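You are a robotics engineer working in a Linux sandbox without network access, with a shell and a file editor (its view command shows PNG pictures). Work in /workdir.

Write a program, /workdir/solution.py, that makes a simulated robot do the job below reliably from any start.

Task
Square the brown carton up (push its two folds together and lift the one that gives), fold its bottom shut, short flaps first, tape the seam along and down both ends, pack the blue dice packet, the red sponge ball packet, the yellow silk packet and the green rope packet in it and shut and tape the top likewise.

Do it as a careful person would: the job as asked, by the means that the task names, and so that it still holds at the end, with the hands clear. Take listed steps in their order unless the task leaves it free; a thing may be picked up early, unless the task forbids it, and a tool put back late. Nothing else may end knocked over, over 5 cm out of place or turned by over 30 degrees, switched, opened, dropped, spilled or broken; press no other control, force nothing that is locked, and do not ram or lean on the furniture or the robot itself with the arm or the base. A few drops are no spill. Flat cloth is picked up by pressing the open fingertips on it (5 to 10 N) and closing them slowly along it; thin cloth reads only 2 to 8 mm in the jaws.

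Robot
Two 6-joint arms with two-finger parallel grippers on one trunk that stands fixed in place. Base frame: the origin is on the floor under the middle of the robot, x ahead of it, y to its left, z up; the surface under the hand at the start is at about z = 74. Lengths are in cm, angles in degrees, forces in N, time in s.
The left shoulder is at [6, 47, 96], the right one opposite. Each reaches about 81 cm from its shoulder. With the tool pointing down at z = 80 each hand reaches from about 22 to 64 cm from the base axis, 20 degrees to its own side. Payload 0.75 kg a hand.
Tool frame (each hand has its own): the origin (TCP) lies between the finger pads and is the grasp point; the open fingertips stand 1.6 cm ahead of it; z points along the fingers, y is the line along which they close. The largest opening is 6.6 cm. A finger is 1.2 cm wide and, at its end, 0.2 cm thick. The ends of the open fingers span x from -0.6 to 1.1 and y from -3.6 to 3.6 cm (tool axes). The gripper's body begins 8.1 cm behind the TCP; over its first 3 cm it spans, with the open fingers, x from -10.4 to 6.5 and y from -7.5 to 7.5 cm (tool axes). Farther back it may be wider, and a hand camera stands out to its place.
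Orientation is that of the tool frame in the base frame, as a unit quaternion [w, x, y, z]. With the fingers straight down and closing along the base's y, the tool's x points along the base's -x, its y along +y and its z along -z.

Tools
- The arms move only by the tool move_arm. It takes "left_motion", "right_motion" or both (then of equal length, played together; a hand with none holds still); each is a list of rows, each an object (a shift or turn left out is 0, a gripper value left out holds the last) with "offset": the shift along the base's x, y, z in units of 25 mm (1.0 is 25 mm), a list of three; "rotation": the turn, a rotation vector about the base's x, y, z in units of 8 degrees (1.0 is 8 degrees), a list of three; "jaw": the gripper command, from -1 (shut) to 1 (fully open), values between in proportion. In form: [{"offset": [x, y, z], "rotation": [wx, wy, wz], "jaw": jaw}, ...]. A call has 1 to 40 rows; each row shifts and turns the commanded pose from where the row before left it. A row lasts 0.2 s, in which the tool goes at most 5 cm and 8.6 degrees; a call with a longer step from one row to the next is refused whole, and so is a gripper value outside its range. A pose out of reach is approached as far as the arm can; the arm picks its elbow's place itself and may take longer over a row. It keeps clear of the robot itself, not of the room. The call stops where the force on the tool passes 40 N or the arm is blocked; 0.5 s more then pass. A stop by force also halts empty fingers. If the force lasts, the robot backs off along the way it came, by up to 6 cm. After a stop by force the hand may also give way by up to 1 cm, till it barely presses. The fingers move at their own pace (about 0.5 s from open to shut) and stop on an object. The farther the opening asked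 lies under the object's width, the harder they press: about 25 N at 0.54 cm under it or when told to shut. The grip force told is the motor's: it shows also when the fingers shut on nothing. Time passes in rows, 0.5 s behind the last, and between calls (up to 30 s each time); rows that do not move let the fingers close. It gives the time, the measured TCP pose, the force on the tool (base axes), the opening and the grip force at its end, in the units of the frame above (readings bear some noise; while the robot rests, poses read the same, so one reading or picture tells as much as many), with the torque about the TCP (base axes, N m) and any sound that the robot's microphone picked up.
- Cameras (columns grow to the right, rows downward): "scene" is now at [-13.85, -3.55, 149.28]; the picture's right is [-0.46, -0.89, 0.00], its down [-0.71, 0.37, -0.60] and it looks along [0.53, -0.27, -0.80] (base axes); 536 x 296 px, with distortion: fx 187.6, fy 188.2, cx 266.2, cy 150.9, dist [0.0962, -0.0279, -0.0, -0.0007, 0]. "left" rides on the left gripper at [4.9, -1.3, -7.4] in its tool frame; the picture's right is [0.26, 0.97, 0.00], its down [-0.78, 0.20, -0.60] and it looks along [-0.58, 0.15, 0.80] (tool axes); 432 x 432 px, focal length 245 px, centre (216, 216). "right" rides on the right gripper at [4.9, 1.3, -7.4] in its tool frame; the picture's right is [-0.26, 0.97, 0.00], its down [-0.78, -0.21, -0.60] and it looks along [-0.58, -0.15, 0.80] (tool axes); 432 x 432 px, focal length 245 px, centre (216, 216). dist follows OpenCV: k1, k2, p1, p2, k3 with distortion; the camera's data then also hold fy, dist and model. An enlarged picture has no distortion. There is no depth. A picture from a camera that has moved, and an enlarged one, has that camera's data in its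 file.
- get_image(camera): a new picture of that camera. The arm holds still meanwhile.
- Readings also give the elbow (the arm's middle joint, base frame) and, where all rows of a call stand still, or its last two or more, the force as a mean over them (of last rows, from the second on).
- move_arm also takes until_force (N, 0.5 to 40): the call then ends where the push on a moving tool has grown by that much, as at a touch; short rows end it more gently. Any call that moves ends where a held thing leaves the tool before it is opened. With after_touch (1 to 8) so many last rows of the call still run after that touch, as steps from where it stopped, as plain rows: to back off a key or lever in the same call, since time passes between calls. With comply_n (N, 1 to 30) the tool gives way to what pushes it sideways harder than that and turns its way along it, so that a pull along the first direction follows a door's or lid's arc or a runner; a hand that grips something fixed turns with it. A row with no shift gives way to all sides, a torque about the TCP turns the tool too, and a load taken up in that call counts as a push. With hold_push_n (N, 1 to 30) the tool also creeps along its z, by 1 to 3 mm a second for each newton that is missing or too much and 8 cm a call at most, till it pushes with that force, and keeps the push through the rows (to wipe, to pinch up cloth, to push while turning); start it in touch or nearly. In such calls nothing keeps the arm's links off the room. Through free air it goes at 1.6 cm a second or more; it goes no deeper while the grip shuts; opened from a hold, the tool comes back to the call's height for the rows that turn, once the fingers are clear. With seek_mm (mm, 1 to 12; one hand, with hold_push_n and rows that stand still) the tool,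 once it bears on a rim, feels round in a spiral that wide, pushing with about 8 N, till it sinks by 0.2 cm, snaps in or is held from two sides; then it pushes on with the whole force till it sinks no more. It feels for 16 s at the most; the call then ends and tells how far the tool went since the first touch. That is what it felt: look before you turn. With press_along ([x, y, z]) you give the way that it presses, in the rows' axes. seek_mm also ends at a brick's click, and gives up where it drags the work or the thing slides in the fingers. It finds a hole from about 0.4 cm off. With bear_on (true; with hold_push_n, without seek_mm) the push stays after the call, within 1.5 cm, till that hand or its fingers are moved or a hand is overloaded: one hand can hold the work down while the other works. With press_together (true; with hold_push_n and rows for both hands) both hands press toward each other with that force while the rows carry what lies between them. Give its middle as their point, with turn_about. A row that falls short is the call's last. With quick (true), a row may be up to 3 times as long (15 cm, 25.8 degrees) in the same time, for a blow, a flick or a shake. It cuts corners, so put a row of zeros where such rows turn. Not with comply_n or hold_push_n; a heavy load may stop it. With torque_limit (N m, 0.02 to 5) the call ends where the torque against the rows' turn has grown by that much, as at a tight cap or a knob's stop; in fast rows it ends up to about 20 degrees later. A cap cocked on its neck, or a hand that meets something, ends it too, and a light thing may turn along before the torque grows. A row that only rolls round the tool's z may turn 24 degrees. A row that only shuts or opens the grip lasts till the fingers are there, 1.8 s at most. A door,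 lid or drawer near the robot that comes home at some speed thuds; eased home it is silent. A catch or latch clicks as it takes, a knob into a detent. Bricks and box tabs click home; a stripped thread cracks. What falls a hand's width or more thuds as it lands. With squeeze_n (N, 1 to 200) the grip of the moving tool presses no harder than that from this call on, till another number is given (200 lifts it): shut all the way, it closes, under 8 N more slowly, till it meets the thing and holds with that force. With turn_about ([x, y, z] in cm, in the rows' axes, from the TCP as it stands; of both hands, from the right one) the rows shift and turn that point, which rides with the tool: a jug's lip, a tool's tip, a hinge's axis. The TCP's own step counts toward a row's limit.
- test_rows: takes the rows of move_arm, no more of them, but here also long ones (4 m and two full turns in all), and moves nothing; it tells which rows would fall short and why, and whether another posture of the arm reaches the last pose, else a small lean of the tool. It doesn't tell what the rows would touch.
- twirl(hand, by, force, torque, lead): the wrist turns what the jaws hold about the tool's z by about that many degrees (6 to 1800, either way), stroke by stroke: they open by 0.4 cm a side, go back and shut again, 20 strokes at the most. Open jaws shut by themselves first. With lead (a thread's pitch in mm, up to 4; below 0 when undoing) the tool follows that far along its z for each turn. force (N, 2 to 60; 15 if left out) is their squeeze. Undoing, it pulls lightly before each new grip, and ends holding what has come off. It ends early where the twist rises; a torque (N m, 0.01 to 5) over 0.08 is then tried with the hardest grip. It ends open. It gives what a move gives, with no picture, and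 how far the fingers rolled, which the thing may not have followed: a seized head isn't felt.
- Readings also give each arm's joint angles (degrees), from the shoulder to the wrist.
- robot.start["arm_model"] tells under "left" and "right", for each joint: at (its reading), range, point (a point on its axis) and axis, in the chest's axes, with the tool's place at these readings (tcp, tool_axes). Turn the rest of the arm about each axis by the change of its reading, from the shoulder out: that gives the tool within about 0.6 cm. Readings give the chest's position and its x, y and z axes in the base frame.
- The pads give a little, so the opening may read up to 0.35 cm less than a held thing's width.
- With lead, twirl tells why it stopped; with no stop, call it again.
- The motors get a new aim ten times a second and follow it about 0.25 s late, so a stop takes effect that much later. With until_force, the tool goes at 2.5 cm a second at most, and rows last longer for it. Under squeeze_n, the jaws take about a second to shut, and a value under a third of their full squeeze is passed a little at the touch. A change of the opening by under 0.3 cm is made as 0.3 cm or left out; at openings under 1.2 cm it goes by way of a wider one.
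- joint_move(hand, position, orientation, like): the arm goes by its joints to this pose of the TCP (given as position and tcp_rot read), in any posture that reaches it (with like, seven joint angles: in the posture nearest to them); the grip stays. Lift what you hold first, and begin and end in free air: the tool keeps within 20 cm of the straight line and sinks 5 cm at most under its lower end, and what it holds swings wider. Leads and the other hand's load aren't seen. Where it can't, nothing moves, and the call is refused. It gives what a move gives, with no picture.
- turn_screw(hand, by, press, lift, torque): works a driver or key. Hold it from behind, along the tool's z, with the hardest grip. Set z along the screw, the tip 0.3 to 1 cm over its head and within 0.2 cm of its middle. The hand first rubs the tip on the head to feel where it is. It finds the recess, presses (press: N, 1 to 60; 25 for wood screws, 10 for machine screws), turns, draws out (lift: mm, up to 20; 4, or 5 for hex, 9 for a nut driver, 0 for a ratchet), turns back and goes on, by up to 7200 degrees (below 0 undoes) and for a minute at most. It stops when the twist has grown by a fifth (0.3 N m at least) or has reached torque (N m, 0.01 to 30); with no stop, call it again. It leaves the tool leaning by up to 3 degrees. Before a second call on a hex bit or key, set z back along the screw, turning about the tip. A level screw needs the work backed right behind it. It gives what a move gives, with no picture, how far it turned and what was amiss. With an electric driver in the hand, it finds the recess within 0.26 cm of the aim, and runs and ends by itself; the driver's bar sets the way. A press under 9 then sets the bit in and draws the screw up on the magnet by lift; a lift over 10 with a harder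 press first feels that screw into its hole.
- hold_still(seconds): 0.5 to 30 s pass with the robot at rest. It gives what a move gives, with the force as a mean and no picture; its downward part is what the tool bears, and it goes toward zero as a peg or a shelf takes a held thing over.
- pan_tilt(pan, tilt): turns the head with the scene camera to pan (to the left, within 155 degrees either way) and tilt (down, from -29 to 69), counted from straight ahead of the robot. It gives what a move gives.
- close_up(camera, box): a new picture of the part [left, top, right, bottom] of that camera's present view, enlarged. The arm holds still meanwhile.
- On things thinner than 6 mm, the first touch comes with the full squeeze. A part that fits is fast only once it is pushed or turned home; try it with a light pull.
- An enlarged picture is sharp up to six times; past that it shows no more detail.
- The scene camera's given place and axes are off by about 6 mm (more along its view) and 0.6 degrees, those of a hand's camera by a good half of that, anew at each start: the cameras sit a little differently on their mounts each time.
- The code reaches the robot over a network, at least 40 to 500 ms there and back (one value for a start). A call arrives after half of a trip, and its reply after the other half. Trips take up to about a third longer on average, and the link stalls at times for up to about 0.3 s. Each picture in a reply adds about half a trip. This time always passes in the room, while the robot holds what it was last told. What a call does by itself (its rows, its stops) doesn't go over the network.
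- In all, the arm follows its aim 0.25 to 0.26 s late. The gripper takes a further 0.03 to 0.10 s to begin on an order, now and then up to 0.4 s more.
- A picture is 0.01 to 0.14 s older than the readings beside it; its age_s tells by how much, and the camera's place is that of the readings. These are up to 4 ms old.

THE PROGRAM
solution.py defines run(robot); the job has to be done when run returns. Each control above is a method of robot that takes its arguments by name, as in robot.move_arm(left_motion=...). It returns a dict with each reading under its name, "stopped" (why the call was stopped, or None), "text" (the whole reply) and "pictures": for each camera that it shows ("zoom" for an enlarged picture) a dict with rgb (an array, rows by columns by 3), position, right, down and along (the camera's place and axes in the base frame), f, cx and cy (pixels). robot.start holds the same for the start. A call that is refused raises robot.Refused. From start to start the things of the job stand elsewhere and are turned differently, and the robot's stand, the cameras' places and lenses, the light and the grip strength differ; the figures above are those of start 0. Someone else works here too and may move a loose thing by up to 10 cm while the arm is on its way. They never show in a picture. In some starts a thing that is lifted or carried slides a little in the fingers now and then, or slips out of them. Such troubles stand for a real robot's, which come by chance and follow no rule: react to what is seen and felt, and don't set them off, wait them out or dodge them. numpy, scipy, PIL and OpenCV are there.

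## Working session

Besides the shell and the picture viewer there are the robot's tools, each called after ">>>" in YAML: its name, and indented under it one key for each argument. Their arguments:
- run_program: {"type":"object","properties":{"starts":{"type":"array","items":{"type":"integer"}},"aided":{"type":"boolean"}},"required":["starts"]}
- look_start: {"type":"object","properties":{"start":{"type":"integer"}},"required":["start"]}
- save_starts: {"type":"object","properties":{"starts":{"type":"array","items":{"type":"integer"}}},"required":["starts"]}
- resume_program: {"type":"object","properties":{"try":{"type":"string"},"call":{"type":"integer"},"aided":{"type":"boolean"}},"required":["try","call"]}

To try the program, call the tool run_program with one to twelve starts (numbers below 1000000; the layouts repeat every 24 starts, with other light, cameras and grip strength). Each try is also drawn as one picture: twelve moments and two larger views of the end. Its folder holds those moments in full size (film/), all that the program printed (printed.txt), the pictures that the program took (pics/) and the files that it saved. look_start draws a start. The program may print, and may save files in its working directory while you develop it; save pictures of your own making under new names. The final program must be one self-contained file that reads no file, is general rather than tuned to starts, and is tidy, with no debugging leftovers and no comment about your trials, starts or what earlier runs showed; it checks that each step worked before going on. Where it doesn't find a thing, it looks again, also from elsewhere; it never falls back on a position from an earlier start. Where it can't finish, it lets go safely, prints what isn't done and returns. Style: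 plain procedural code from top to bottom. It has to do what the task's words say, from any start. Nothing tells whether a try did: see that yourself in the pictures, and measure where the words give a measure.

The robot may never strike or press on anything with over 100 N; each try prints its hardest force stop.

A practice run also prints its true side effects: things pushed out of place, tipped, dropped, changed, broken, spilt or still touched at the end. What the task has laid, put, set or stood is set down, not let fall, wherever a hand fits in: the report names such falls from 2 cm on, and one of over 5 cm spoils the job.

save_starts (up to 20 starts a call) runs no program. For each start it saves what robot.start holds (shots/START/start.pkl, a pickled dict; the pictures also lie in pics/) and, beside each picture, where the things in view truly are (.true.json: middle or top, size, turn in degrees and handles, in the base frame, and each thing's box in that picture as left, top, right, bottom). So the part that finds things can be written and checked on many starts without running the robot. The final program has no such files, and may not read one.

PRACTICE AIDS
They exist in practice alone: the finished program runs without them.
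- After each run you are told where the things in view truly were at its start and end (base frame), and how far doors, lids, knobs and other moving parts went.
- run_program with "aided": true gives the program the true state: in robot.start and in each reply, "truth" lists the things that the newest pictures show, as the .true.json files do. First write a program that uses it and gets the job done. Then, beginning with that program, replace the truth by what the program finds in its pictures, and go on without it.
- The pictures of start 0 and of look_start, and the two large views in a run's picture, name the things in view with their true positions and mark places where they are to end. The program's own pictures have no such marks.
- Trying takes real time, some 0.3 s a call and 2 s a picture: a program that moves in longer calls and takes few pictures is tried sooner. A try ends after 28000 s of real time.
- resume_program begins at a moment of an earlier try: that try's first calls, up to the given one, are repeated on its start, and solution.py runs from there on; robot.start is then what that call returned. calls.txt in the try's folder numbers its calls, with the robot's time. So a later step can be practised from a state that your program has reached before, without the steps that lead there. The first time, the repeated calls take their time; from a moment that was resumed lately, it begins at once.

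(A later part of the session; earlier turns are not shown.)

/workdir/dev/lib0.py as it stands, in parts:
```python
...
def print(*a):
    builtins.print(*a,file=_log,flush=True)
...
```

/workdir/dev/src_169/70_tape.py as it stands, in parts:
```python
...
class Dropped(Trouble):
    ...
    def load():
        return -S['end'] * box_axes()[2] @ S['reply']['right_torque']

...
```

```bash
cd /workdir && cat src/90_run.py && cat src/25_seebox.py && cat go.sh final.sh
```

```text
# ---------------------------------------------------------------- the job

def begin(robot):
    S.update(robot=robot, reply=robot.start, lens=np.zeros(6), offsets={h: np.zeros(6) for h in HANDS}, busy=set(),
             crept=set(), bearing={}, packed=set())
    S['aim'], S['hand looks'] = {h: reading(h) for h in HANDS}, False
    park(*HANDS)
    call('pan_tilt', pan=-15, tilt=48)
    S['scene'] = call('get_image', camera='scene')['pictures']['scene']


def shut_flaps():
    fold_short_flaps()
    tuck_short_flaps()
    fold_long_flaps()


def let_go():
    """Lays down what the hands hold and takes them clear."""
    if 'right' in S['busy']:
        with suppress(Dropped):
            shift(right=Z * (108 - pose('right')[0][2]), step=1.5)
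            put_gun_back()
    relax(*HANDS)
    for h in HANDS:
        jaws(h, 6.6, squeeze_n=200)
    park(*HANDS)
    S['busy'].clear()


def run(robot):
    steps = [('finding the things', (calibrate, survey, make_room)),
             ('squaring the carton up', (square_up, stand_up)),
             ('folding its bottom shut', (shut_flaps,)),
             ('taping its bottom', (tape_seam,)),
             ('packing it', (turn_over, spread_long_flaps, pack)),
             ('folding its top shut', (shut_flaps,)),
             ('taping its top', (tape_seam,))]
    begin(robot)
    try:
        while steps:
            for action in steps[0][1]:
                action()
            steps.pop(0)
    except (Trouble, robot.Refused) as trouble:
        print(f'Stopped, as {trouble}. Not done:', ', '.join(what for what, _ in steps))
        with suppress(Trouble, robot.Refused):
            let_go()
    try:
        if 'gun home' in S:
            slide_gun(*S['gun home'])
    except (Trouble, robot.Refused) as trouble:
        print(f'The tape gun is not back at its place, as {trouble}.')


# ---------------------------------------------------------------- finding the box

# The box is known by the middle of its rim, the heading of its length, the skew of its short walls and
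# how far its four upper flaps are folded in: far short, near short, left long, right long.
RIM_UPSIDE_DOWN = TABLE + 17.6
RIM_UPRIGHT = TABLE + 10.3
SLANTS = 16


def line_maps(rgb):
    """For each slant of a line in the picture, how plainly an edge of that slant runs through each pixel."""
    maps = colours(rgb)
    layers = np.dstack([maps['light'], 2 * maps['r'], 2 * maps['b']])
    y, x = np.mgrid[-10:11, -10:11]
    steps = []
    for a in np.arange(SLANTS) * 180 / SLANTS:
        along, across = x * cosd(a) + y * sind(a), y * cosd(a) - x * sind(a)
        kernel = across * np.exp(-(along / 4.5) ** 2 / 2 - (across / 0.9) ** 2 / 2)
        steps.append(np.linalg.norm(cv2.filter2D(layers, -1, kernel / np.abs(kernel).sum()), axis=2))
    steps = np.array(steps)
    plain = steps ** 2 / (steps ** 2 + (3 * np.median(steps)) ** 2)
    clear = 1 - cv2.dilate(cv2.medianBlur(maps['robot'], 5), np.ones((7, 7)))
    return (plain - 0.6 * ndimage.gaussian_filter(plain, (0, 7, 7)) - 0.1) * clear


def panels(box):
    """The middles and the two half sides of the four walls and the four upper flaps."""
    u, w = heading(box['yaw']), heading(box['yaw'] + 90)
    rim, up, depth = box['rim'], Z, box['rim'][2] - TABLE
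    if box['lying']:
        rim, up, w, depth = level(rim - w * 5.05, TABLE + 0.2 + 7.65 * cosd(box['skew'])), -w, Z, 17.5
    v = w * cosd(box['skew']) + u * sind(box['skew'])
    out = u * cosd(box['skew']) - w * sind(box['skew'])
    hinges = rim + np.array([u * 11.2, u * -11.2, v * 7.65, v * -7.65])
    halves = np.array([v * 7.65] * 2 + [u * 11.2] * 2)
    flaps = 3.7 * (np.outer(cosd(box['flaps']), up) - sind(box['flaps'])[:, None] * [out, -out, w, -w])
    if box['strip']:
        flaps[2:] *= 0.71
    return (np.vstack([hinges - up * depth / 2, hinges + flaps - np.outer((0.35, 0.35, 0, 0), up)]),
            np.vstack([halves, halves * 0.975]), np.vstack([[up * depth / 2] * 4, flaps]))


def box_edges(cam, box):
    """Points along the edges of the box that a camera sees, their slant in the picture and their weight."""
    middles, a, b = panels(box)
    t = np.linspace(-0.9, 0.9, 10)[:, None, None]
    points = np.array([middles + a + b * t, middles - a + b * t, middles + b + a * t, middles - b + a * t])
    steps = np.diff(project(cam, points[:, [0, -1]]), axis=1) / 9
    weights = np.ones((4, 10, 8)) * np.linalg.norm(steps, axis=-1)
    weights[:2, :, :4] *= 0.5
    weights[2, :, :4] *= np.minimum(1, 0.1 + np.abs(box['flaps']) / 45)
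    weights[3, :, 4:] = 0
    weights[..., 4:6] *= min(box['flaps'][2:]) < 75
    slants = np.round(np.arctan2(steps[..., 1], steps[..., 0]) * SLANTS / np.pi).astype(int) % SLANTS
    rays, normals = points.reshape(-1, 3) - cam['place'], np.cross(a, b)
    reach = ((middles - cam['place']) * normals).sum(1) / (rays @ normals.T + 1e-9)
    hidden = reach < 0.997
    for side in (a, b):
        hidden &= np.abs(reach * (rays @ side.T) - ((middles - cam['place']) * side).sum(1)) < (side ** 2).sum(1)
    shown = ~hidden.any(1) & (weights.ravel() > 0)
    return points.reshape(-1, 3)[shown], np.repeat(slants, 10, axis=1).ravel()[shown], weights.ravel()[shown]


def fit_box(cam, expected, reach, turn, bent):
    """The box that explains a picture best within a reach and a turn of the expected one, and how well.

    bent lists the flaps that may stand far from their expected angle.
    """
    sharp = line_maps(cam['rgb'])
    soft = ndimage.gaussian_filter(sharp, (0, 1.6, 1.6))
    scale = 100 * cam['f'] / norm(expected['rim'] - cam['place'])
    shut = min(expected['flaps'][2:]) > 75
    doubt = vec(6, 6, 20, 3 if expected['taped'] else 15, *[25 if k in bent else 4 for k in range(4)])

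    def changed(x):
        return dict(expected, rim=expected['rim'] + level(x, 0), yaw=expected['yaw'] + x[2],
                    skew=expected['skew'] + x[3], flaps=expected['flaps'] + x[4:] * [not shut, not shut, 1, 1])

    def score(x, lines=soft):
        points, slants, weights = box_edges(cam, changed(x))
        uv = project(cam, points)
        fit = ndimage.map_coordinates(lines, [slants, uv[:, 1], uv[:, 0]], order=1) @ weights
        return fit / scale - 0.02 * np.log1p((x / doubt) ** 2).sum()

    shifts = block(np.arange(-reach, reach + 0.1, 0.6), np.arange(-reach, reach + 0.1, 0.5), (0,))
    rough = []
    for yaw in np.arange(-turn, turn + 1, 3):
        for skew in [0] if expected['taped'] or shut else range(-12, 45 if expected['lying'] or turn > 15 else 29, 4):
            x = vec(0, 0, yaw, skew - expected['skew'], 0, 0, 0, 0)
            points, slants, weights = box_edges(cam, changed(x))
            uv = np.clip(np.round(project(cam, points + shifts[:, None])).astype(int), 0, np.array(soft.shape[:0:-1]) - 1)
            x[:2] = shifts[(soft[slants, uv[..., 1], uv[..., 0]] @ weights).argmax(), :2]
            rough.append(x)
    fits = []
    for x in sorted(rough, key=score)[-5:]:
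        for k in range(4, 8):
            angles = np.arange(-100 if k - 4 in bent else -60, 121, 4) - expected['flaps'][k - 4]
            x = max((np.r_[x[:k], a, x[k + 1:]] for a in [0, *angles]), key=score)
        x, _ = climb(score, x, vec(0.5, 0.5, 2, 3, 4, 4, 4, 4), 2)
        fits.append(climb(lambda x: score(x, sharp), x, vec(0.25, 0.25, 1, 1.5, 3, 3, 3, 3), 3))
    x, fit = max(fits, key=lambda f: f[1])
    return changed(x), fit


def find_box(box, bent=(), turns=(15, 9, 9)):
    """The box as the scene camera shows it, if it is in about the given state; else None."""
    for turn in turns:
        cam = look_at(level(box['rim'], box['rim'][2] - 3), 22)
        found, fit = fit_box(cam, box, 10 if turn > 9 else 3, turn, bent)
        if norm(found['rim'] - box['rim']) < 5 and abs(found['yaw'] - box['yaw']) < turn - 2:
            break
        box = dict(box, rim=found['rim'], yaw=found['yaw'])
    wide_open = max(box['flaps'][2:]) < 25 and not box['lying']
    least = 0.22 if S['busy'] else 0.33 if min(box['flaps'][2:]) > 75 else 0.69 if wide_open else 0.5
    return dict(found, fit=fit) if fit > least else None


def likeliest_box(*states):
    """The box in the first of some states if that fits plainly, or else in the one that fits best."""
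    found = []
    for state in states:
        found += filter(None, [find_box(state)])
        if found and found[0]['fit'] > 0.7:
            break
    return max(found, key=lambda box: box['fit'], default=None)


def see_box(*bent):
    """Measures the standing box, some of whose flaps have been bent since it was last seen.

    If it is not where it was left, it is looked for all over the work place, also with these flaps still up.
    """
    box = S['box']
    unbent = vec(*[0 if k in bent else angle for k, angle in enumerate(box['flaps'])])

    def guesses():
        yield find_box(box, bent)
        for place in (box['rim'], (38, -31), (38, -11), (50, -19), (50, -35)):
            fits = [find_box(dict(box, rim=level(place, box['rim'][2]), yaw=-48, flaps=flaps), bent, (90, 9, 9))
                    for flaps in ([box['flaps'], unbent] if bent else [unbent])]
            yield max(filter(None, fits), key=lambda found: found['fit'], default=None)

    S['box'] = insist('the box as it should stand now', lambda: next(filter(None, guesses()), None))
#!/bin/bash
# usage: go.sh STOP "dict(stage=level)"
cd /workdir; (cat dev/f4.py; echo "STOP='$1'; DBGS=${2:-{\}}; RENAME={'end':'${3:-end}'}"; cat dev/drv.py) > dev/_cur.py; ./mk.sh dev/_cur.py
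#!/bin/bash
cd /workdir; cat src/*.py | grep -v '^\s*\(DBG\|DBG_ROLL\|DBG_FLIP\|log\)(' > solution.py
python3 - <<'P'
import ast,collections,builtins
src=open('/workdir/solution.py').read(); t=ast.parse(src); exec(src,g:={})
used=collections.Counter(n.id for n in ast.walk(t) if isinstance(n,ast.Name) and isinstance(n.ctx,ast.Load))
print('unused globals',[k for k in g if not used[k] and k not in('run','__builtins__','__doc__')])
for f in t.body:
    if isinstance(f,ast.FunctionDef):
        st={n.id for n in ast.walk(f) if isinstance(n,ast.Name) and isinstance(n.ctx,ast.Store)}|{a.arg for n in ast.walk(f) if isinstance(n,ast.arguments) for a in n.args+n.kwonlyargs+[x for x in(n.vararg,n.kwarg) if x]}|{n.name for n in ast.walk(f) if isinstance(n,(ast.FunctionDef,ast.ExceptHandler)) and n is not f and n.name}
        ld={n.id for n in ast.walk(f) if isinstance(n,ast.Name) and isinstance(n.ctx,ast.Load)}
        if st-ld-{'_'}: print('unused in',f.name,st-ld-{'_'})
        if ld-st-set(g)-set(dir(builtins)): print('UNDEFINED in',f.name,ld-st-set(g)-set(dir(builtins)))
print(len(src.splitlines()),'lines; longest',max(map(len,src.splitlines())))
P
```

```bash
cd /workdir && cat dev/fl.py && python3 dev/fl.py 173 | tail -80; cat dev/f4.py | head -80; cat dev/drv.py
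```

```text
import re,sys,glob,numpy as np
for d in sorted(glob.glob(f'/workdir/runs/{sys.argv[1]}*')):
    t=open(d+'/log.txt').read()
    if 'flip (' not in t: continue
    t=t[t.find('ck flip') if 'ck flip' in t else 0:t.find('ck flare') if 'ck flare' in t else None]
    rows=[]
    for l in t.splitlines():
        m=re.search(r'^\[(\d+)\]  ?l\[(.*?)\] F.*? r\[(.*?)\] F.*\[([-\d., ]+)\] (\S+) (\S+)$',l)
        if m:
            a,b,c=(np.array([float(x) for x in re.split('[ ,]+',g.strip())]) for g in m.groups()[1:4])
            rows.append((a,b,c,float(m.group(6)),m.group(1),float(m.group(5))))
    if len(sys.argv)>2:
        for a,b,c,tl,n,yaw in rows: print(n,f'L {a[2]:.1f} R {b[2]:.1f} box {c} d {c[2]-b[2]:.1f} dx {c[0]-b[0]:.1f} yaw {yaw:.0f} tilt {tl:.0f}')
    else: print(d[-9:],'thud' if 'thud' in t else '    ','d',' '.join(f'{c[2]-b[2]:.1f}' for k,(a,b,c,*_) in enumerate(rows) if k in(3,5,8,13,17,19,21,24)),'| z',' '.join(f'{c[2]:.1f}' for a,b,c,*_ in rows[21:27]),'| tilt',' '.join(f'{r[3]:.0f}' for r in rows[19:26]),'| dx',' '.join(f'{c[0]-b[0]:.1f}' for k,(a,b,c,*_) in enumerate(rows) if k in(3,17,24)), *re.findall(r'MOVED (\w+ \w+)',t))
_start120      d 1.8 1.8 1.9 0.8 -1.6 -1.9 -1.9 -1.9 | z 85.9 83.5 81.4 79.9 79.2 79.2 | tilt 93 94 94 96 97 92 90 | dx -0.3 -1.2 -0.1
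_start122      d 1.8 1.9 1.9 1.0 -1.3 -1.6 -1.6 -1.7 | z 86.3 83.7 81.5 80.0 79.2 79.2 | tilt 91 92 94 95 92 93 90 | dx -0.4 -1.4 -0.2
_start125      d 1.7 1.8 1.8 0.7 -1.3 -1.4 -1.4 -1.5 | z 86.6 83.9 81.8 80.2 79.2 79.2 | tilt 90 93 95 95 92 94 90 | dx -0.3 -1.0 0.1
_start126      d 1.7 1.7 1.8 0.7 -1.2 -1.5 -1.4 -1.4 | z 86.6 83.9 81.8 80.3 79.3 79.2 | tilt 92 93 94 95 94 94 90 | dx -0.3 -0.9 0.3
_start127      d 1.9 1.8 1.9 1.1 -0.7 -1.0 -0.9 -1.0 | z 87.0 84.3 82.2 80.8 79.7 79.2 | tilt 90 91 95 94 89 93 90 | dx 0.2 -0.8 0.2
_start129      d 1.8 1.7 1.4 -0.3 -2.2 -15.3 -8.7 -6.1 | z 79.2 79.2 79.2 79.2 79.2 79.2 | tilt 90 89 90 90 89 88 89 | dx -0.7 0.1 -0.4
_start132      d 1.7 1.8 1.8 1.1 -0.8 -1.3 -1.2 -1.3 | z 86.7 84.3 81.9 80.4 79.4 79.2 | tilt 92 94 96 95 89 92 90 | dx 1.2 -0.2 0.8
_start141      d 1.7 1.7 1.7 -0.1 -2.2 -2.0 -2.0 -2.0 | z 85.9 83.4 81.4 79.6 79.2 79.2 | tilt 92 94 95 96 98 91 90 | dx -1.1 -0.7 0.7
_start142      d 1.7 1.8 1.8 1.4 -0.6 -1.2 -1.2 -1.3 | z 86.8 84.1 82.0 80.5 79.5 79.2 | tilt 91 92 94 95 96 95 91 | dx 0.8 -0.9 0.0
_start143      d 1.7 1.7 1.7 0.9 -1.2 -1.6 -1.7 -1.6 | z 86.4 83.7 81.6 80.1 79.2 79.2 | tilt 91 93 96 95 91 93 90 | dx 0.0 -1.3 -0.2
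_start155      d 1.7 1.7 1.8 0.7 -1.7 -2.0 -2.1 -2.1 | z 85.9 83.3 81.2 79.6 79.2 79.2 | tilt 93 95 95 93 94 92 90 | dx -0.7 -1.7 -0.5
_start157      d 1.8 1.7 1.7 1.0 -1.2 -1.7 -1.7 -1.8 | z 86.2 83.6 81.5 80.0 79.2 79.2 | tilt 90 93 95 96 93 93 90 | dx 0.9 -0.6 0.4

def s_cal(): calibrate()
def s_survey(): survey()
def s_room(): make_room()
def s_square(): square_up()
def s_stand(): D['at']=level(work_place(ACROSS),86); stand_up()
def s_short(): D['at']=S['box']['rim']; fold_short_flaps()
def s_tuck(): D['at']=S['box']['rim']; tuck_short_flaps()
def s_long(): D['at']=S['box']['rim']; fold_long_flaps()
def s_tape(): D['at']=S['box']['rim']; tape_seam()
def s_flip(): D['at']=level(S['box']['rim'],87); turn_over()
def s_flare(): spread_long_flaps()
def s_pack(): pack(); tr('packet')
s_short2,s_tuck2,s_long2,s_tape2=s_short,s_tuck,s_long,s_tape
def s_home(): slide_gun(*S['gun home'])
STEPS=['cal','survey','room','square','stand','short','tuck','long','tape','flip','flare','pack','short2','tuck2','long2','tape2','home']
def run(robot):
    if robot.start['time_s']>0: name=autoresume(robot); name=RENAME.get(name,name)
    else: begin(robot); name=STEPS[0]
    try:
        for k in range(STEPS.index(name),len(STEPS)):
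            n=STEPS[k]
            if n!=name: stage(n)
            if n==STOP: return
            D['stage']=n; D['dbg']=DBGS.get(n,0); globals()['s_'+n]()
        stage('end')
    except Trouble as e: log('TROUBLE',e)
```

```bash
cd /workdir && sed -n 465,530p runs/173_start129/calls.txt | cut -c1-220; grep -n "ck flip" -A70 runs/173_start129/log.txt | cut -c1-230
```

```text
465 946.8 s move_arm
466 948.7 s move_arm
467 950.7 s move_arm
468 953.0 s move_arm
469 954.3 s joint_move
470 955.5 s move_arm
471 960.3 s move_arm
472 960.6 s close_up
473 963.4 s close_up
474 968.1 s move_arm
475 970.7 s move_arm
476 972.5 s move_arm
477 974.3 s move_arm
478 975.7 s move_arm
479 977.9 s move_arm
480 978.2 s close_up
481 979.5 s move_arm
482 979.8 s close_up
483 981.4 s move_arm
484 981.6 s close_up
485 983.1 s move_arm
486 983.4 s close_up
487 983.8 s close_up
488 985.9 s move_arm
489 986.1 s close_up
490 987.6 s move_arm
491 988.0 s close_up
492 991.5 s move_arm
493 991.8 s close_up
494 993.3 s move_arm
495 993.5 s close_up
496 994.8 s move_arm
497 995.1 s close_up
498 996.4 s move_arm
499 996.7 s close_up
500 998.0 s move_arm
501 998.2 s close_up
502 998.6 s close_up
503 1000.5 s move_arm
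504 1000.8 s close_up
505 1002.8 s move_arm
506 1003.0 s close_up
507 1004.9 s move_arm
508 1005.2 s close_up
509 1007.2 s move_arm
510 1007.6 s close_up
511 1009.5 s move_arm
512 1009.9 s close_up
513 1011.8 s move_arm
514 1012.0 s close_up
515 1014.0 s move_arm
516 1014.2 s close_up
517 1016.1 s move_arm
518 1016.4 s close_up
519 1018.4 s move_arm
520 1018.7 s close_up
521 1019.1 s close_up
522 1021.6 s move_arm
523 1021.9 s close_up
524 1024.1 s move_arm
525 1024.4 s close_up
526 1026.1 s move_arm
527 1026.3 s close_up
528 1027.7 s move_arm
529 1028.1 s close_up
530 1030.2 s move_arm
64:[473] #### ck flip t=960.3
65-[480]  l[ 42.7 -12.4  83.2] F[-17  21   4] r[ 39.8 -28.4  84.8] F[-7 -6  5] bbf=91 fbf=90 lbf=97 lw=88 rw=88 [39.2, -28.1, 86.6] -8.0 90
66-[482]  l[ 43.4 -12.3  82.9] F[-17  23   4] r[ 40.1 -28.3  84.8] F[-8 -8  7] bbf=91 fbf=90 lbf=97 lw=88 rw=88 [39.4, -28.0, 86.6] -9.0 90
67-[482]   flip (180, 0, 1) l [ 1.4  0.6 -0.6] [1.5 0.2 1.3] F20 r [ 0.5  0.  -0. ] [-0.4  0.4 -1.1] F-9
68-[484]  l[ 43.  -12.   81.6] F[ 3  5 -4] r[ 40.1 -28.   84.8] F[-4 -9  3] bbf=91 fbf=90 lbf=97 lw=88 rw=88 [39.4, -27.7, 86.7] -9.0 90
69-[484]   flip (180, 0, 1) l [ 1.   0.9 -1.9] [1.9 1.  1.1] F5 r [0.5 0.3 0. ] [-0.4  0.5 -1. ] F-10
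70-[486]  l[ 42.8 -11.9  82.2] F[18 -5 -7] r[ 40.2 -27.9  85. ] F[ -4 -12   6] bbf=91 fbf=90 lbf=97 lw=88 rw=88 [39.5, -27.6, 86.8] -9.0 91
71-[486]   flip (180, 0, 1) l [ 0.8  0.9 -1.3] [1.3 0.  0.4] F-2 r [0.6 0.5 0.2] [ 0.1 -0.1 -1.1] F-13
72-[486] (180, 0, 1)  t=983.1 | l p[ 43.1 -10.5  83. ] e[ 2.6  1.4 -4.2] a3.8 F[17.5 -5.1 -7.4] g6.6 | r p[ 39.9 -29.5  84.9] e[ 1.  -0.3  0.2] a2.5 F[ -3.9 -12.1   6.4] g6.57
73-[487]      A bbf=91 btf=1 bw=92 fbf=90 ftf=1 lbf=97 ltf=0 lw=88 rbf=104 rtf=-0 rw=88 [39.5, -27.6, 86.8] -9.0 91
74-[489]  l[ 43.1 -11.8  84.2] F[ 27 -12  -9] r[ 40.1 -27.5  86.4] F[  3 -16  -8] bbf=91 fbf=90 lbf=97 lw=88 rw=88 [39.5, -27.1, 88.3] -10.0 96
75-[489]   flip (180, 2, 1) l [ 1.1  1.1 -1.4] [1.2 0.  0.8] F-8 r [ 0.4  0.8 -0.4] [ 0.1  0.6 -1.2] F-15
76-[490]   STOP row 3 (left hand):  at 40 N  call move
77-[491]  l[ 42.8 -11.7  83.7] F[-9 10  0] r[ 40.  -27.4  87.1] F[-6  0  4] bbf=91 fbf=90 lbf=97 lw=88 rw=88 [39.4, -26.9, 88.8] -10.0 98
78-[491]   flip (180, 4, 0.8) l [ 0.7  1.1 -4. ] [7.2 0.7 0.3] F8 r [ 0.3  0.9 -1.6] [-1.2  0.7 -0.9] F-1
79-[493]  l[ 44.8 -11.9  93.6] F[19  2 -2] r[ 40.3 -27.4  91. ] F[  5 -18 -15] bbf=91 fbf=90 lbf=97 lw=88 rw=88 [39.6, -27.4, 92.4] -10.0 83
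80-[493]   flip (180, 5.5, 0.6) l [2.6 1.3 3.8] [-6.6 -2.4  4.1] F5 r [0.6 0.9 0.7] [ 0.4 -0.9 -0.9] F-17
81-[495]  l[ 43.7 -11.7  93.7] F[14  8  1] r[ 39.8 -27.3  92.1] F[  3 -20 -13] bbf=91 fbf=90 lbf=97 lw=88 [39.1, -27.1, 93.5] -8.0 86
82-[495]   flip (180, 7, 0.4) l [1.6 1.3 2.2] [-3.4 -1.1  2.6] F10 r [0.1 1.  0.3] [-0.  -0.6 -0.3] F-19
83-[497]  l[ 43.4 -11.5  93.3] F[-7 27  5] r[ 39.5 -27.   93. ] F[  2 -19 -11] bbf=91 fbf=90 lbf=97 lw=88 rw=88 [38.8, -26.8, 94.4] -8.0 91
84-[497]   flip (180, 8, 0.25) l [1.3 1.4 0.8] [-1.   0.2  1.1] F26 r [-0.2  1.2  0.2] [0.1 0.3 0.6] F-18
85-[499]  l[ 43.3 -11.5  94.2] F[9 8 4] r[ 39.3 -26.9  93.5] F[ -3 -14  -6] bbf=91 fbf=90 lbf=97 lw=88 rw=88 [38.7, -26.8, 94.9] -8.0 89
86-[499]   flip (180, 8.5, 0.1) l [1.2 1.4 1. ] [-1.5  0.5  0.6] F10 r [-0.4  1.3  0.2] [0.2 0.2 1. ] F-14
87-[501]  l[ 43.4 -11.3  93.7] F[-6 22  6] r[ 39.4 -26.7  93.7] F[ -1 -18 -10] bbf=91 fbf=90 lbf=97 lw=88 [38.8, -26.6, 95.1] -8.0 92
88-[501]   flip (180, 9) l [ 1.3  1.6 -0.1] [-0.2  0.7  0.6] F21 r [-0.3  1.5 -0.1] [-0.2  0.5  0.9] F-18
89-[501] (180, 9)  t=998.0 | l p[43.6 -9.8 93.4] e[6.5 1.  0.4] a7.8 F[-5.6 22.5  5.6] g6.6 | r p[ 39.2 -28.3  93.3] e[ 1.2  0.7 -0.5] a2.6 F[ -1.  -17.7 -10.2] g6.6
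90-[502]      A bbf=91 btf=0 bw=92 fbf=90 ftf=1 lbf=97 ltf=0 lw=88 rbf=104 rtf=-0 rw=88 [38.8, -26.6, 95.1] -8.0 92
91-[504]  l[ 43.4 -11.2  94. ] F[ 0 16  4] r[ 39.3 -26.5  93.8] F[ -9 -13  -4] bbf=90 fbf=90 lbf=97 lw=88 rbf=96 rw=88 [38.2, -26.2, 94.7] -8.0 93
92-[504]   flip (200, 9) l [1.2 1.8 0.2] [-0.7  0.9  0.4] F16 r [-0.5  1.7 -0. ] [-0.1  0.5  0.8] F-14
93-[506]  l[ 43.4 -11.1  94.6] F[-2 18  7] r[ 39.4 -26.5  93.7] F[-12 -13  -5] bbf=90 fbf=90 lbf=97 lw=88 rbf=96 rw=88 [38.0, -26.1, 94.1] -8.0 93
94-[506]   flip (220, 9) l [1.2 1.8 0.8] [-1.2  0.4 -0.6] F18 r [-0.4  1.7 -0.1] [-0.2 -0.1  0.8] F-15
95-[508]  l[ 43.5 -11.   94.6] F[13  7  5] r[ 39.6 -26.5  93.7] F[-14 -13  -2] bbf=90 fbf=90 lbf=97 lw=88 rbf=95 rw=88 [38.0, -26.0, 93.4] -5.0 94
96-[508]   flip (240, 9) l [1.3 2.  0.8] [-1.1 -0.2 -0.6] F9 r [-0.2  1.7 -0.1] [-0.2  0.   0.5] F-15
97-[510]  l[ 43.3 -10.8  94. ] F[12  8  6] r[ 40.4 -27.2  93.7] F[-11 -14  -5] bbf=90 fbf=90 lbf=96 lw=88 rbf=95 rw=88 [39.0, -26.6, 92.6] 25.0 96
98-[510]   flip (260, 9) l [1.2 2.1 0.2] [-0.1 -0.2 -1. ] F10 r [ 0.7  1.2 -0.1] [-0.2 -0.1 -1.2] F-16
99-[512]  l[ 43.2 -10.7  93.3] F[11 11  3] r[ 40.6 -27.4  93.6] F[  1 -15 -13] bbf=90 fbf=90 lbf=96 lw=88 rbf=94 rw=88 [39.6, -26.9, 92.0] 133.0 98
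100-[512]   flip (280, 9) l [ 1.   2.2 -0.5] [ 0.6  0.2 -1.2] F12 r [ 0.9  1.  -0.2] [-0.1 -0.1 -1.6] F-15
101-[514]  l[ 43.2 -10.8  92.9] F[14 10  0] r[ 40.6 -27.5  93.6] F[  9 -18 -18] bbf=90 fbf=90 lbf=95 lw=88 rbf=94 rw=88 [40.1, -27.2, 91.6] 153.0 98
102-[514]   flip (300, 9) l [ 1.   2.1 -0.8] [ 1.1  0.5 -0.9] F12 r [ 0.9  0.9 -0.2] [ 0.2  0.1 -2. ] F-16
103-[516]  l[ 40.7 -12.2  92.9] F[ 8 11 -2] r[ 41.  -28.3  94. ] F[ 11 -20 -15] bbf=90 fbf=90 lbf=94 lw=88 rbf=93 rw=88 [41.1, -28.5, 91.8] 168.0 98
104-[516]   flip (320, 9) l [-1.2  0.3 -0.9] [ 1.8 -0.8 -3.2] F12 r [1.4 0.2 0.2] [ 0.4 -0.6 -3.2] F-18
105-[518]  l[ 41.2 -12.4  92.6] F[ 7 15 -3] r[ 40.8 -28.4  94.5] F[ 16 -22 -11] bbf=90 fbf=90 lbf=94 lw=88 rw=88 [41.5, -28.7, 92.3] 169.0 99
106-[518]   flip (340, 9) l [-0.7  0.2 -1.2] [ 2.1 -0.7 -1.8] F16 r [1.2 0.1 0.7] [ 0.7 -0.8 -3. ] F-20
107-[519]   STOP row 5 (right hand): the arm was blocked (hand on something outside); the comman call move
108-[520]  l[ 41.6 -12.5  92.2] F[0 0 0] r[ 40.5 -28.5  94.5] F[-4  0  2] bbf=90 fbf=90 lw=88 rbf=92 rw=88 [40.6, -28.5, 79.2] 170.0 90
109-[520]   flip (360, 9) l [-0.3  0.2 -1.5] [ 2.7  2.9 -0.4] F-0 r [ 0.9 -0.1  0.6] [ 1.   2.1 -2.2] F-0
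110-[520] (360, 9)  t=1018.4 | l p[ 41.9 -10.9  92.7] e[0. 0. 0.] a0.0 F[ 0.4 -0.1  0.2] g6.6 | r p[ 40.2 -30.1  94.8] e[0. 0. 0.] a0.0 F[-4.4  0.4  2.5] g6.57
111-[521]      A bbf=90 btf=0 bw=92 fbf=90 ftf=1 lbf=94 ltf=-0 lw=88 rbf=92 rtf=0 rw=88 [40.6, -28.5, 79.2] 170.0 90
112-[523]  l[ 38.8 -13.8  91.1] F[-3  8 -2] r[ 37.5 -25.1  92.9] F[ 4 -5 22] bbf=90 btf=8 fbf=90 ftf=13 lw=88 rbf=92 rw=88 [39.6, -28.9, 79.2] 172.0 89
113-[523]   flip (0, 6, 0.2) l [-2.9 -1.5  0.4] [-3.3 -0.6 -1.3] F8 r [-2.4  2.8  2. ] [ 2.2 -1.4  5.1] F-5
114-[525]  l[ 40.4 -16.2  87.7] F[-12  22   4] r[ 38.1 -22.1  87.9] F[-9 -6 11] bbf=90 btf=8 fbf=90 ftf=72 lw=88 rbf=92 rw=88 [39.2, -31.6, 79.2] 170.0 90
115-[525]   flip (0, 3, 0.55) l [-0.9 -3.6  0.6] [-1.8 -1.2 -0.5] F20 r [-2.2  5.9  0.1] [-0.7 -1.2  6. ] F-8
116-[527]  l[ 43.1 -15.9  84.4] F[-13  25   5] r[ 40.1 -22.   85.8] F[-12 -11  19] bbf=90 fbf=90 ftf=102 lw=88 rbf=92 rw=88 [39.9, -31.6, 79.2] 170.0 90
117-[527]   flip (0, 0.5, 0.85) l [ 1.6 -2.9  0.1] [-0.4 -1.4  1.6] F23 r [-0.3  6.2  0.5] [-0.3  0.3  2.1] F-13
118-[528]   STOP row 3 (left hand):  at 40 N  call move
119-[528]   >> left row 2 (row 2: joint 2 at its end ; short by 0.4 cm and 1.0 degrees)
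120-[529]  l[ 43.  -15.8  84.6] F[-4  4  1] r[ 40.4 -22.1  85.1] F[ 6  0 -8] bbf=90 fbf=90 ftf=118 lbf=93 rbf=92 rw=88 [40.0, -31.6, 79.2] 170.0 89
121-[529]   flip (0, -1.5, 1) l [ 1.5 -2.8  2.4] [-4.8 -2.   1. ] F4 r [0.  6.2 1.8] [0.8 0.8 1.4] F1
122-[530]   STOP row 7 (right hand):  at 41 N  call move
123-[531]  l[ 40.1 -15.1  79.9] F[ 4 -5 -2] r[ 40.4 -22.5  85.3] F[-2  1  3] bbf=90 fbf=90 ftf=121 lbf=93 rbf=92 rw=88 [40.0, -31.8, 79.2] 170.0 88
124-[531]   flip (0, -3, 1) l [-1.4 -2.6 -0.7] [-0.2  0.7 -0.4] F-4 r [-0.   5.8  3.4] [2.8 0.3 1.2] F0
125-[532]   STOP row 5 (right hand):  at 40 N  call move
126-[533]  l[ 40.4 -15.1  81. ] F[-15  17   2] r[ 40.4 -22.4  85.4] F[-3  0  4] bbf=90 fbf=90 ftf=120 lbf=93 rbf=92 rw=88 [40.0, -31.7, 79.2] 170.0 89
127-[533]   flip (0, -4, 1) l [-1.1 -2.6  0.6] [ 0.2  1.  -0.1] F14 r [-0.   5.9  4.5] [3.3 0.3 1.4] F-1
128-[534]   STOP row 5 (right hand):  at 42 N  call move
129-[535]  l[ 40.6 -15.3  80.9] F[ 11 -13  -2] r[ 40.4 -22.4  85.4] F[-3  0  4] bbf=90 fbf=90 ftf=120 lw=88 rbf=92 rw=88 [40.0, -31.7, 79.2] 170.0 89
130-[535]   flip (0, -4.8, 1) l [-0.9 -2.7  0.5] [ 0.6  0.2 -0.6] F-11 r [0.  5.9 5.3] [3.4 0.2 1.2] F-1
131-[535] (0, -4.8, 1)  t=1034.5 | l p[ 40.8 -14.3  82.2] e[0. 0. 0.] a0.0 F[ 10.9 -13.1  -1.7] g6.6 | r p[ 40.2 -23.9  85.9] e[0. 0. 0.] a0.0 F[-2.8 -0.5  4.1] g6.58
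132-[536]      A bbf=90 btf=1 bw=92 fbf=90 ftf=120 lbf=93 ltf=-0 lw=88 rbf=92 rtf=0 rw=88 [40.0, -31.7, 79.2] 170.0 89
133-[538]  l[ 40.7 -12.7  81.3] F[ 19 -21  -9] r[ 40.1 -24.5  85.8] F[ 6  3 -4] bbf=90 fbf=90 ftf=114 lbf=93 lw=88 rw=88 [39.9, -32.9, 79.0] 171.0 76
134-[540]  l[ 41.1 -10.9  83.4] F[ 17 -18  -8] r[ 39.8 -26.1  87.6] F[ 8  1 -8] bbf=90 fbf=90 ftf=89 lbf=93 lw=88 rw=88 [39.8, -33.4, 78.9] 171.0 70
```

```bash
cd /workdir && grep -n -i "tray" src/*.py | cut -c1-170; grep -n "blocked" runs/173_start129/*.txt | cut -c1-400; python3 - <<'P'
import json,glob
for f in sorted(glob.glob('shots/9/*scene*.true.json')+glob.glob('shots/9/pics/*scene*.true.json')):
    for t in (json.load(open(f)) if isinstance(json.load(open(f)),list) else json.load(open(f)).get('things',[])): print({k:v for k,v in t.items() if k!='box'})
P
sed -n 1,63p runs/173_start129/log.txt | cut -c1-200 | grep -v "STOP\|MOVED" | head -40; cat dev/base*.py 2>/dev/null | head -5; cat mk.sh
```

```text
src/20_see.py:7:TRAY_FLOOR = TABLE + 0.6
src/20_see.py:158:def tray_model():
src/50_flat.py:23:    """Finds the table's edge, the packets, the tray and the gun."""
src/50_flat.py:30:    S['packets'] = {name: insist(f'the {name} packet', find_packet, name, vec(46, 10, 0), (24, 26), TRAY_FLOOR)
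src/50_flat.py:32:    middle = level(np.mean([place for place, _ in S['packets'].values()], 0), TRAY_FLOOR)
src/50_flat.py:34:    S['tray place'] = insist('the tray', locate, tray_model(), middle, 5, yaw, 16, 0.1)
src/50_flat.py:35:    S['tray'] = outline(*S['tray place'], (-10.5, 10.5), (-13.5, 13.5))
src/50_flat.py:86:    place = vec(np.clip(x, 42, 46), min(y, S['tray'][:, 1].min() - 52, -45), z)
src/50_flat.py:139:    things = np.vstack([S['tray'], gun_points(*S['gun'])])
src/60_box.py:21:    """Where the box stands clear of the tray and as near as can be to the middle of both hands' reach."""
src/60_box.py:23:        faults = [2.5 - clearance(S['tray'], p, yaw, BOX_HALF),
src/60_box.py:329:    Fingertips only hold where they are nearly square to a wall. Near the table the tray leaves the left hand no room
src/80_pack.py:11:    """The spot beside the tray where the left hand sets packets down for the right one, and their heading there."""
src/80_pack.py:14:        faults = [1.5 - clearance(S['tray'], p, yaw, (5.5, 4)), S['edge'] + 7 - p[0],
src/80_pack.py:30:    return TRAY_FLOOR if clearance([place], *S['tray place'], (10.5, 13.5)) < 0 else TABLE
src/80_pack.py:91:def tray_way():
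src/80_pack.py:92:    """The direction of the tray's length that leads away from the left shoulder."""
src/80_pack.py:93:    middle, yaw = S['tray place']
src/80_pack.py:98:    """Hooks the left fingertips behind a packet at the far end of the tray and draws it past the tray's middle."""
src/80_pack.py:100:    way = tray_way()
src/80_pack.py:101:    goal = S['tray place'][0] - way * 5
src/80_pack.py:104:        spot = level(p + way * (width / 2 + 3), TRAY_FLOOR + max(1.5, height - 1.4))
src/80_pack.py:228:               and (place - S['tray place'][0]) @ tray_way() > 2)
src/80_pack.py:249:    for name in sorted(PACKETS, key=lambda n: S['packets'][n][0] @ tray_way()):
runs/173_start129/log.txt:107:[519]   STOP row 5 (right hand): the arm was blocked (hand on something outside); the comman call move
{'name': 'blue dice packet', 'centre': [61.9, 8.3, 76.0], 'size': [8.5, 4.2, 2.8], 'yaw': 106.0, 'tilt': 0, 'foot_top_z': [74.6, 77.4]}
{'name': 'brown carton inside', 'top': [43.5, -22.0, 81.8], 'size': [20.8, 13.8], 'yaw': -90.0}
{'name': 'red sponge ball packet', 'centre': [56.8, 1.5, 76.5], 'size': [7.8, 4.6, 3.8], 'yaw': 101.0, 'tilt': 0, 'foot_top_z': [74.6, 78.4]}
{'name': 'yellow silk packet', 'centre': [49.2, 4.8, 75.8], 'size': [11.0, 3.6, 2.4], 'yaw': 105.0, 'tilt': 0, 'foot_top_z': [74.6, 77.0]}
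{'name': 'green rope packet', 'centre': [44.1, -0.5, 76.3], 'size': [9.5, 4.0, 3.4], 'yaw': 100.0, 'tilt': 0, 'foot_top_z': [74.6, 78.0]}
{'name': 'brown carton back bottom flap', 'centre': [39.1, -37.0, 75.1], 'handles': [[36.1, -40.6, 75.1]], 'moves': 'turns', 'axis': [0.0, -1.0, 0.0], 'pivot': [42.9, -37.0, 75.1], 'now': 0.0, 'shut_open': [90.0, 0.0]}
{'name': 'brown carton back wall', 'centre': [48.0, -37.0, 75.1], 'moves': 'turns', 'axis': [-1.0, 0.0, 0.0], 'pivot': [48.0, -48.0, 74.9], 'now': 178.0, 'shut_open': [90.0, 0.0]}
{'name': 'brown carton back top flap', 'centre': [56.9, -37.0, 75.1], 'handles': [[59.9, -37.0, 75.1]], 'moves': 'turns', 'axis': [0.0, 1.0, 0.0], 'pivot': [53.1, -37.0, 75.1], 'now': 0.0, 'shut_open': [90.0, 0.0]}
{'name': 'brown carton front bottom flap', 'centre': [39.1, -22.0, 74.2], 'handles': [[36.1, -18.4, 74.2]], 'moves': 'turns', 'axis': [0.0, 1.0, 0.0], 'pivot': [42.9, -22.0, 74.2], 'now': 0.0, 'shut_open': [90.0, 0.0]}
{'name': 'brown carton left bottom flap', 'centre': [39.5, -18.5, 74.8], 'handles': [[36.5, -20.9, 74.9]], 'moves': 'turns', 'axis': [0.0, -1.0, 0.03], 'pivot': [43.3, -18.5, 74.8], 'now': 0.0, 'shut_open': [90.0, 0.0]}
{'name': 'brown carton left wall', 'centre': [48.0, -18.5, 74.8], 'moves': 'turns', 'axis': [-1.0, 0.0, 0.0], 'pivot': [48.0, -26.0, 74.9], 'now': 2.0, 'shut_open': [90.0, 0.0]}
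{'name': 'red tape gun', 'centre': [56.0, -58.0, 76.9], 'size': [30.7, 12.5, 5.8], 'yaw': 10.0, 'tilt': 0, 'foot_top_z': [74.0, 79.8], 'handles': [[47.1, -61.3, 76.9]]}
{'name': 'brown carton front top flap', 'centre': [56.9, -22.0, 74.2], 'handles': [[59.9, -22.0, 74.2]], 'moves': 'turns', 'axis': [0.0, -1.0, 0.0], 'pivot': [53.1, -22.0, 74.2], 'now': 0.0, 'shut_open': [90.0, 0.0]}
{'name': 'brown carton left top flap', 'centre': [56.5, -18.5, 74.8], 'handles': [[59.5, -18.5, 74.8]], 'moves': 'turns', 'axis': [0.0, 1.0, -0.03], 'pivot': [52.7, -18.5, 74.8], 'now': 0.0, 'shut_open': [90.0, 0.0]}
[56] cal [-0.9 -0.3  0.   3.   1.3  0.9 -0.1 -0.2 -0.4  0.9  1.3 -2.6 -0.4 -0.3  0.2 -0.1 -0.4  0.4] 0.24
[56] #### ck survey t=111.8
[59]      score 0.71 0
[59] gun [ 56.4 -57.8  76.9] 9 err [0.4 0.2] -1
[61] blue [61.9  8.6 76. ] 105 err [0.  0.3] -1
[63] red [57.   1.8 76.5] 101 err [0.2 0.3] 0
[65] yellow [49.1  5.  75.8] 105 err [-0.1  0.2] 0
[67] green [44.1 -0.3 76.3] 100 err [-0.   0.2] 0
[68] #### ck room t=111.8
[70]      score 0.71 0
[70] gun [ 56.4 -57.8  76.9] 9 err [0.4 0.2] -1
[87]      score 0.73 0
[87] gun [ 45.9 -61.1  76.9] 5 err [0.4 0.1] -1
[87] #### ck square t=147.4
[89] flat [ 48.  -29.4  74.7] 270 err [0.  0.1] 0
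[103] flat [ 34.1 -30.   74.7] 267 err [-0.   0.1] 0
[110] touch left True tip z 74.39
[112] touch right True tip z 74.27
[140] push_folds 25 [ 35.9 -21.7  74. ]
[141] box [ 35.6 -23.4  81.8] -92 fit 0.72  -0 skew 7/6 [-1 -1  0  1] [-1 -1  0  1] wall 83
[141] #### ck stand t=272.9
[156] box [ 41.1 -23.4  91.6] -87 fit 0.89 err [-0.   0.3] -0 skew 9/9 [-1 -1 -4  2] [0 0 0 0]
[156] #### ck short t=311.2
[173] box [ 40.7 -23.1  91.6] -94 fit 0.88 err [-0.1  0.3] 0 skew -10/-10 [-2  0 -6  2] [0 0 0 0]
[192] box [ 41.4 -24.7  91.6] -86 fit 0.88 err [-0.1  0.3] -0 skew -1/-0 [-2  1 -7  1] [0 0 0 0]
[212] box [ 41.1 -23.6  91.6] -86 fit 0.80 err [0.1 0.1] 0 skew 1/1 [60 61 -7  2] [60 60 -1 -1]
[212] #### ck tuck t=442.5
[231] box [ 41.4 -19.6  91.6] -10 fit 0.81 err [ 0.2 -0.1] 1 skew 1/1 [61 58 -5  2] [60 59 -1  0]
[259] box [ 41.3 -20.6  91.6] -9 fit 0.94 err [ 0.1 -0. ] 0 skew 3/2 [95 95 -2  0] [95 97 -1 -1]
[259] #### ck long t=532.5
[292] box [ 40.2 -20.7  91.6] -9 fit 0.46 err [-0.1  0.1] 1 skew 4/2 [90 90 88 91] [96 97 90 90]
[293] box [ 40.2 -20.7  91.6] -9 fit 0.43 err [-0.1  0.1] 1 skew 4/2 [90 90 74 91] [96 97 90 90]
[293] #### ck tape t=593.1
[294] box [ 40.2 -20.7  91.6] -9 fit 0.44 err [-0.1  0.1] 1 skew 4/2 [90 90 87 91] [96 97 90 90]
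[296]      score 0.73 0
[296] gun [ 45.9 -61.1  76.9] 5 err [0.4 0.1] -1
[300] gun near [ 46.1 -60.5  76.9] 7 err [0.6 0.7] 1
[312] seat [48.1  0.2 -0.6  0.1] 35 true tilt 98 est 82.4
[316] seat [47.7 -0.2 -0.6  0.4] 96 true tilt 91 est 89.5
[337] wall 1 -6:-0.2 -6:-0.2 -6:-0.2 -6:0.0 -6:0.2 -6:0.4 -6:0.5 -6:0.7 -6:0.6 -6:0.7 -6:1.2 -5:1.5 -4:1.3R -3:1.2R -2:1.0R -2:0.9 -1:0.7 push 4.2
#!/bin/bash
cd /workdir; cat src/*.py dev/hooks.py "$@" > solution.py; (cd /tmp && python3 -c "exec(open('/workdir/solution.py').read())") && echo built
```

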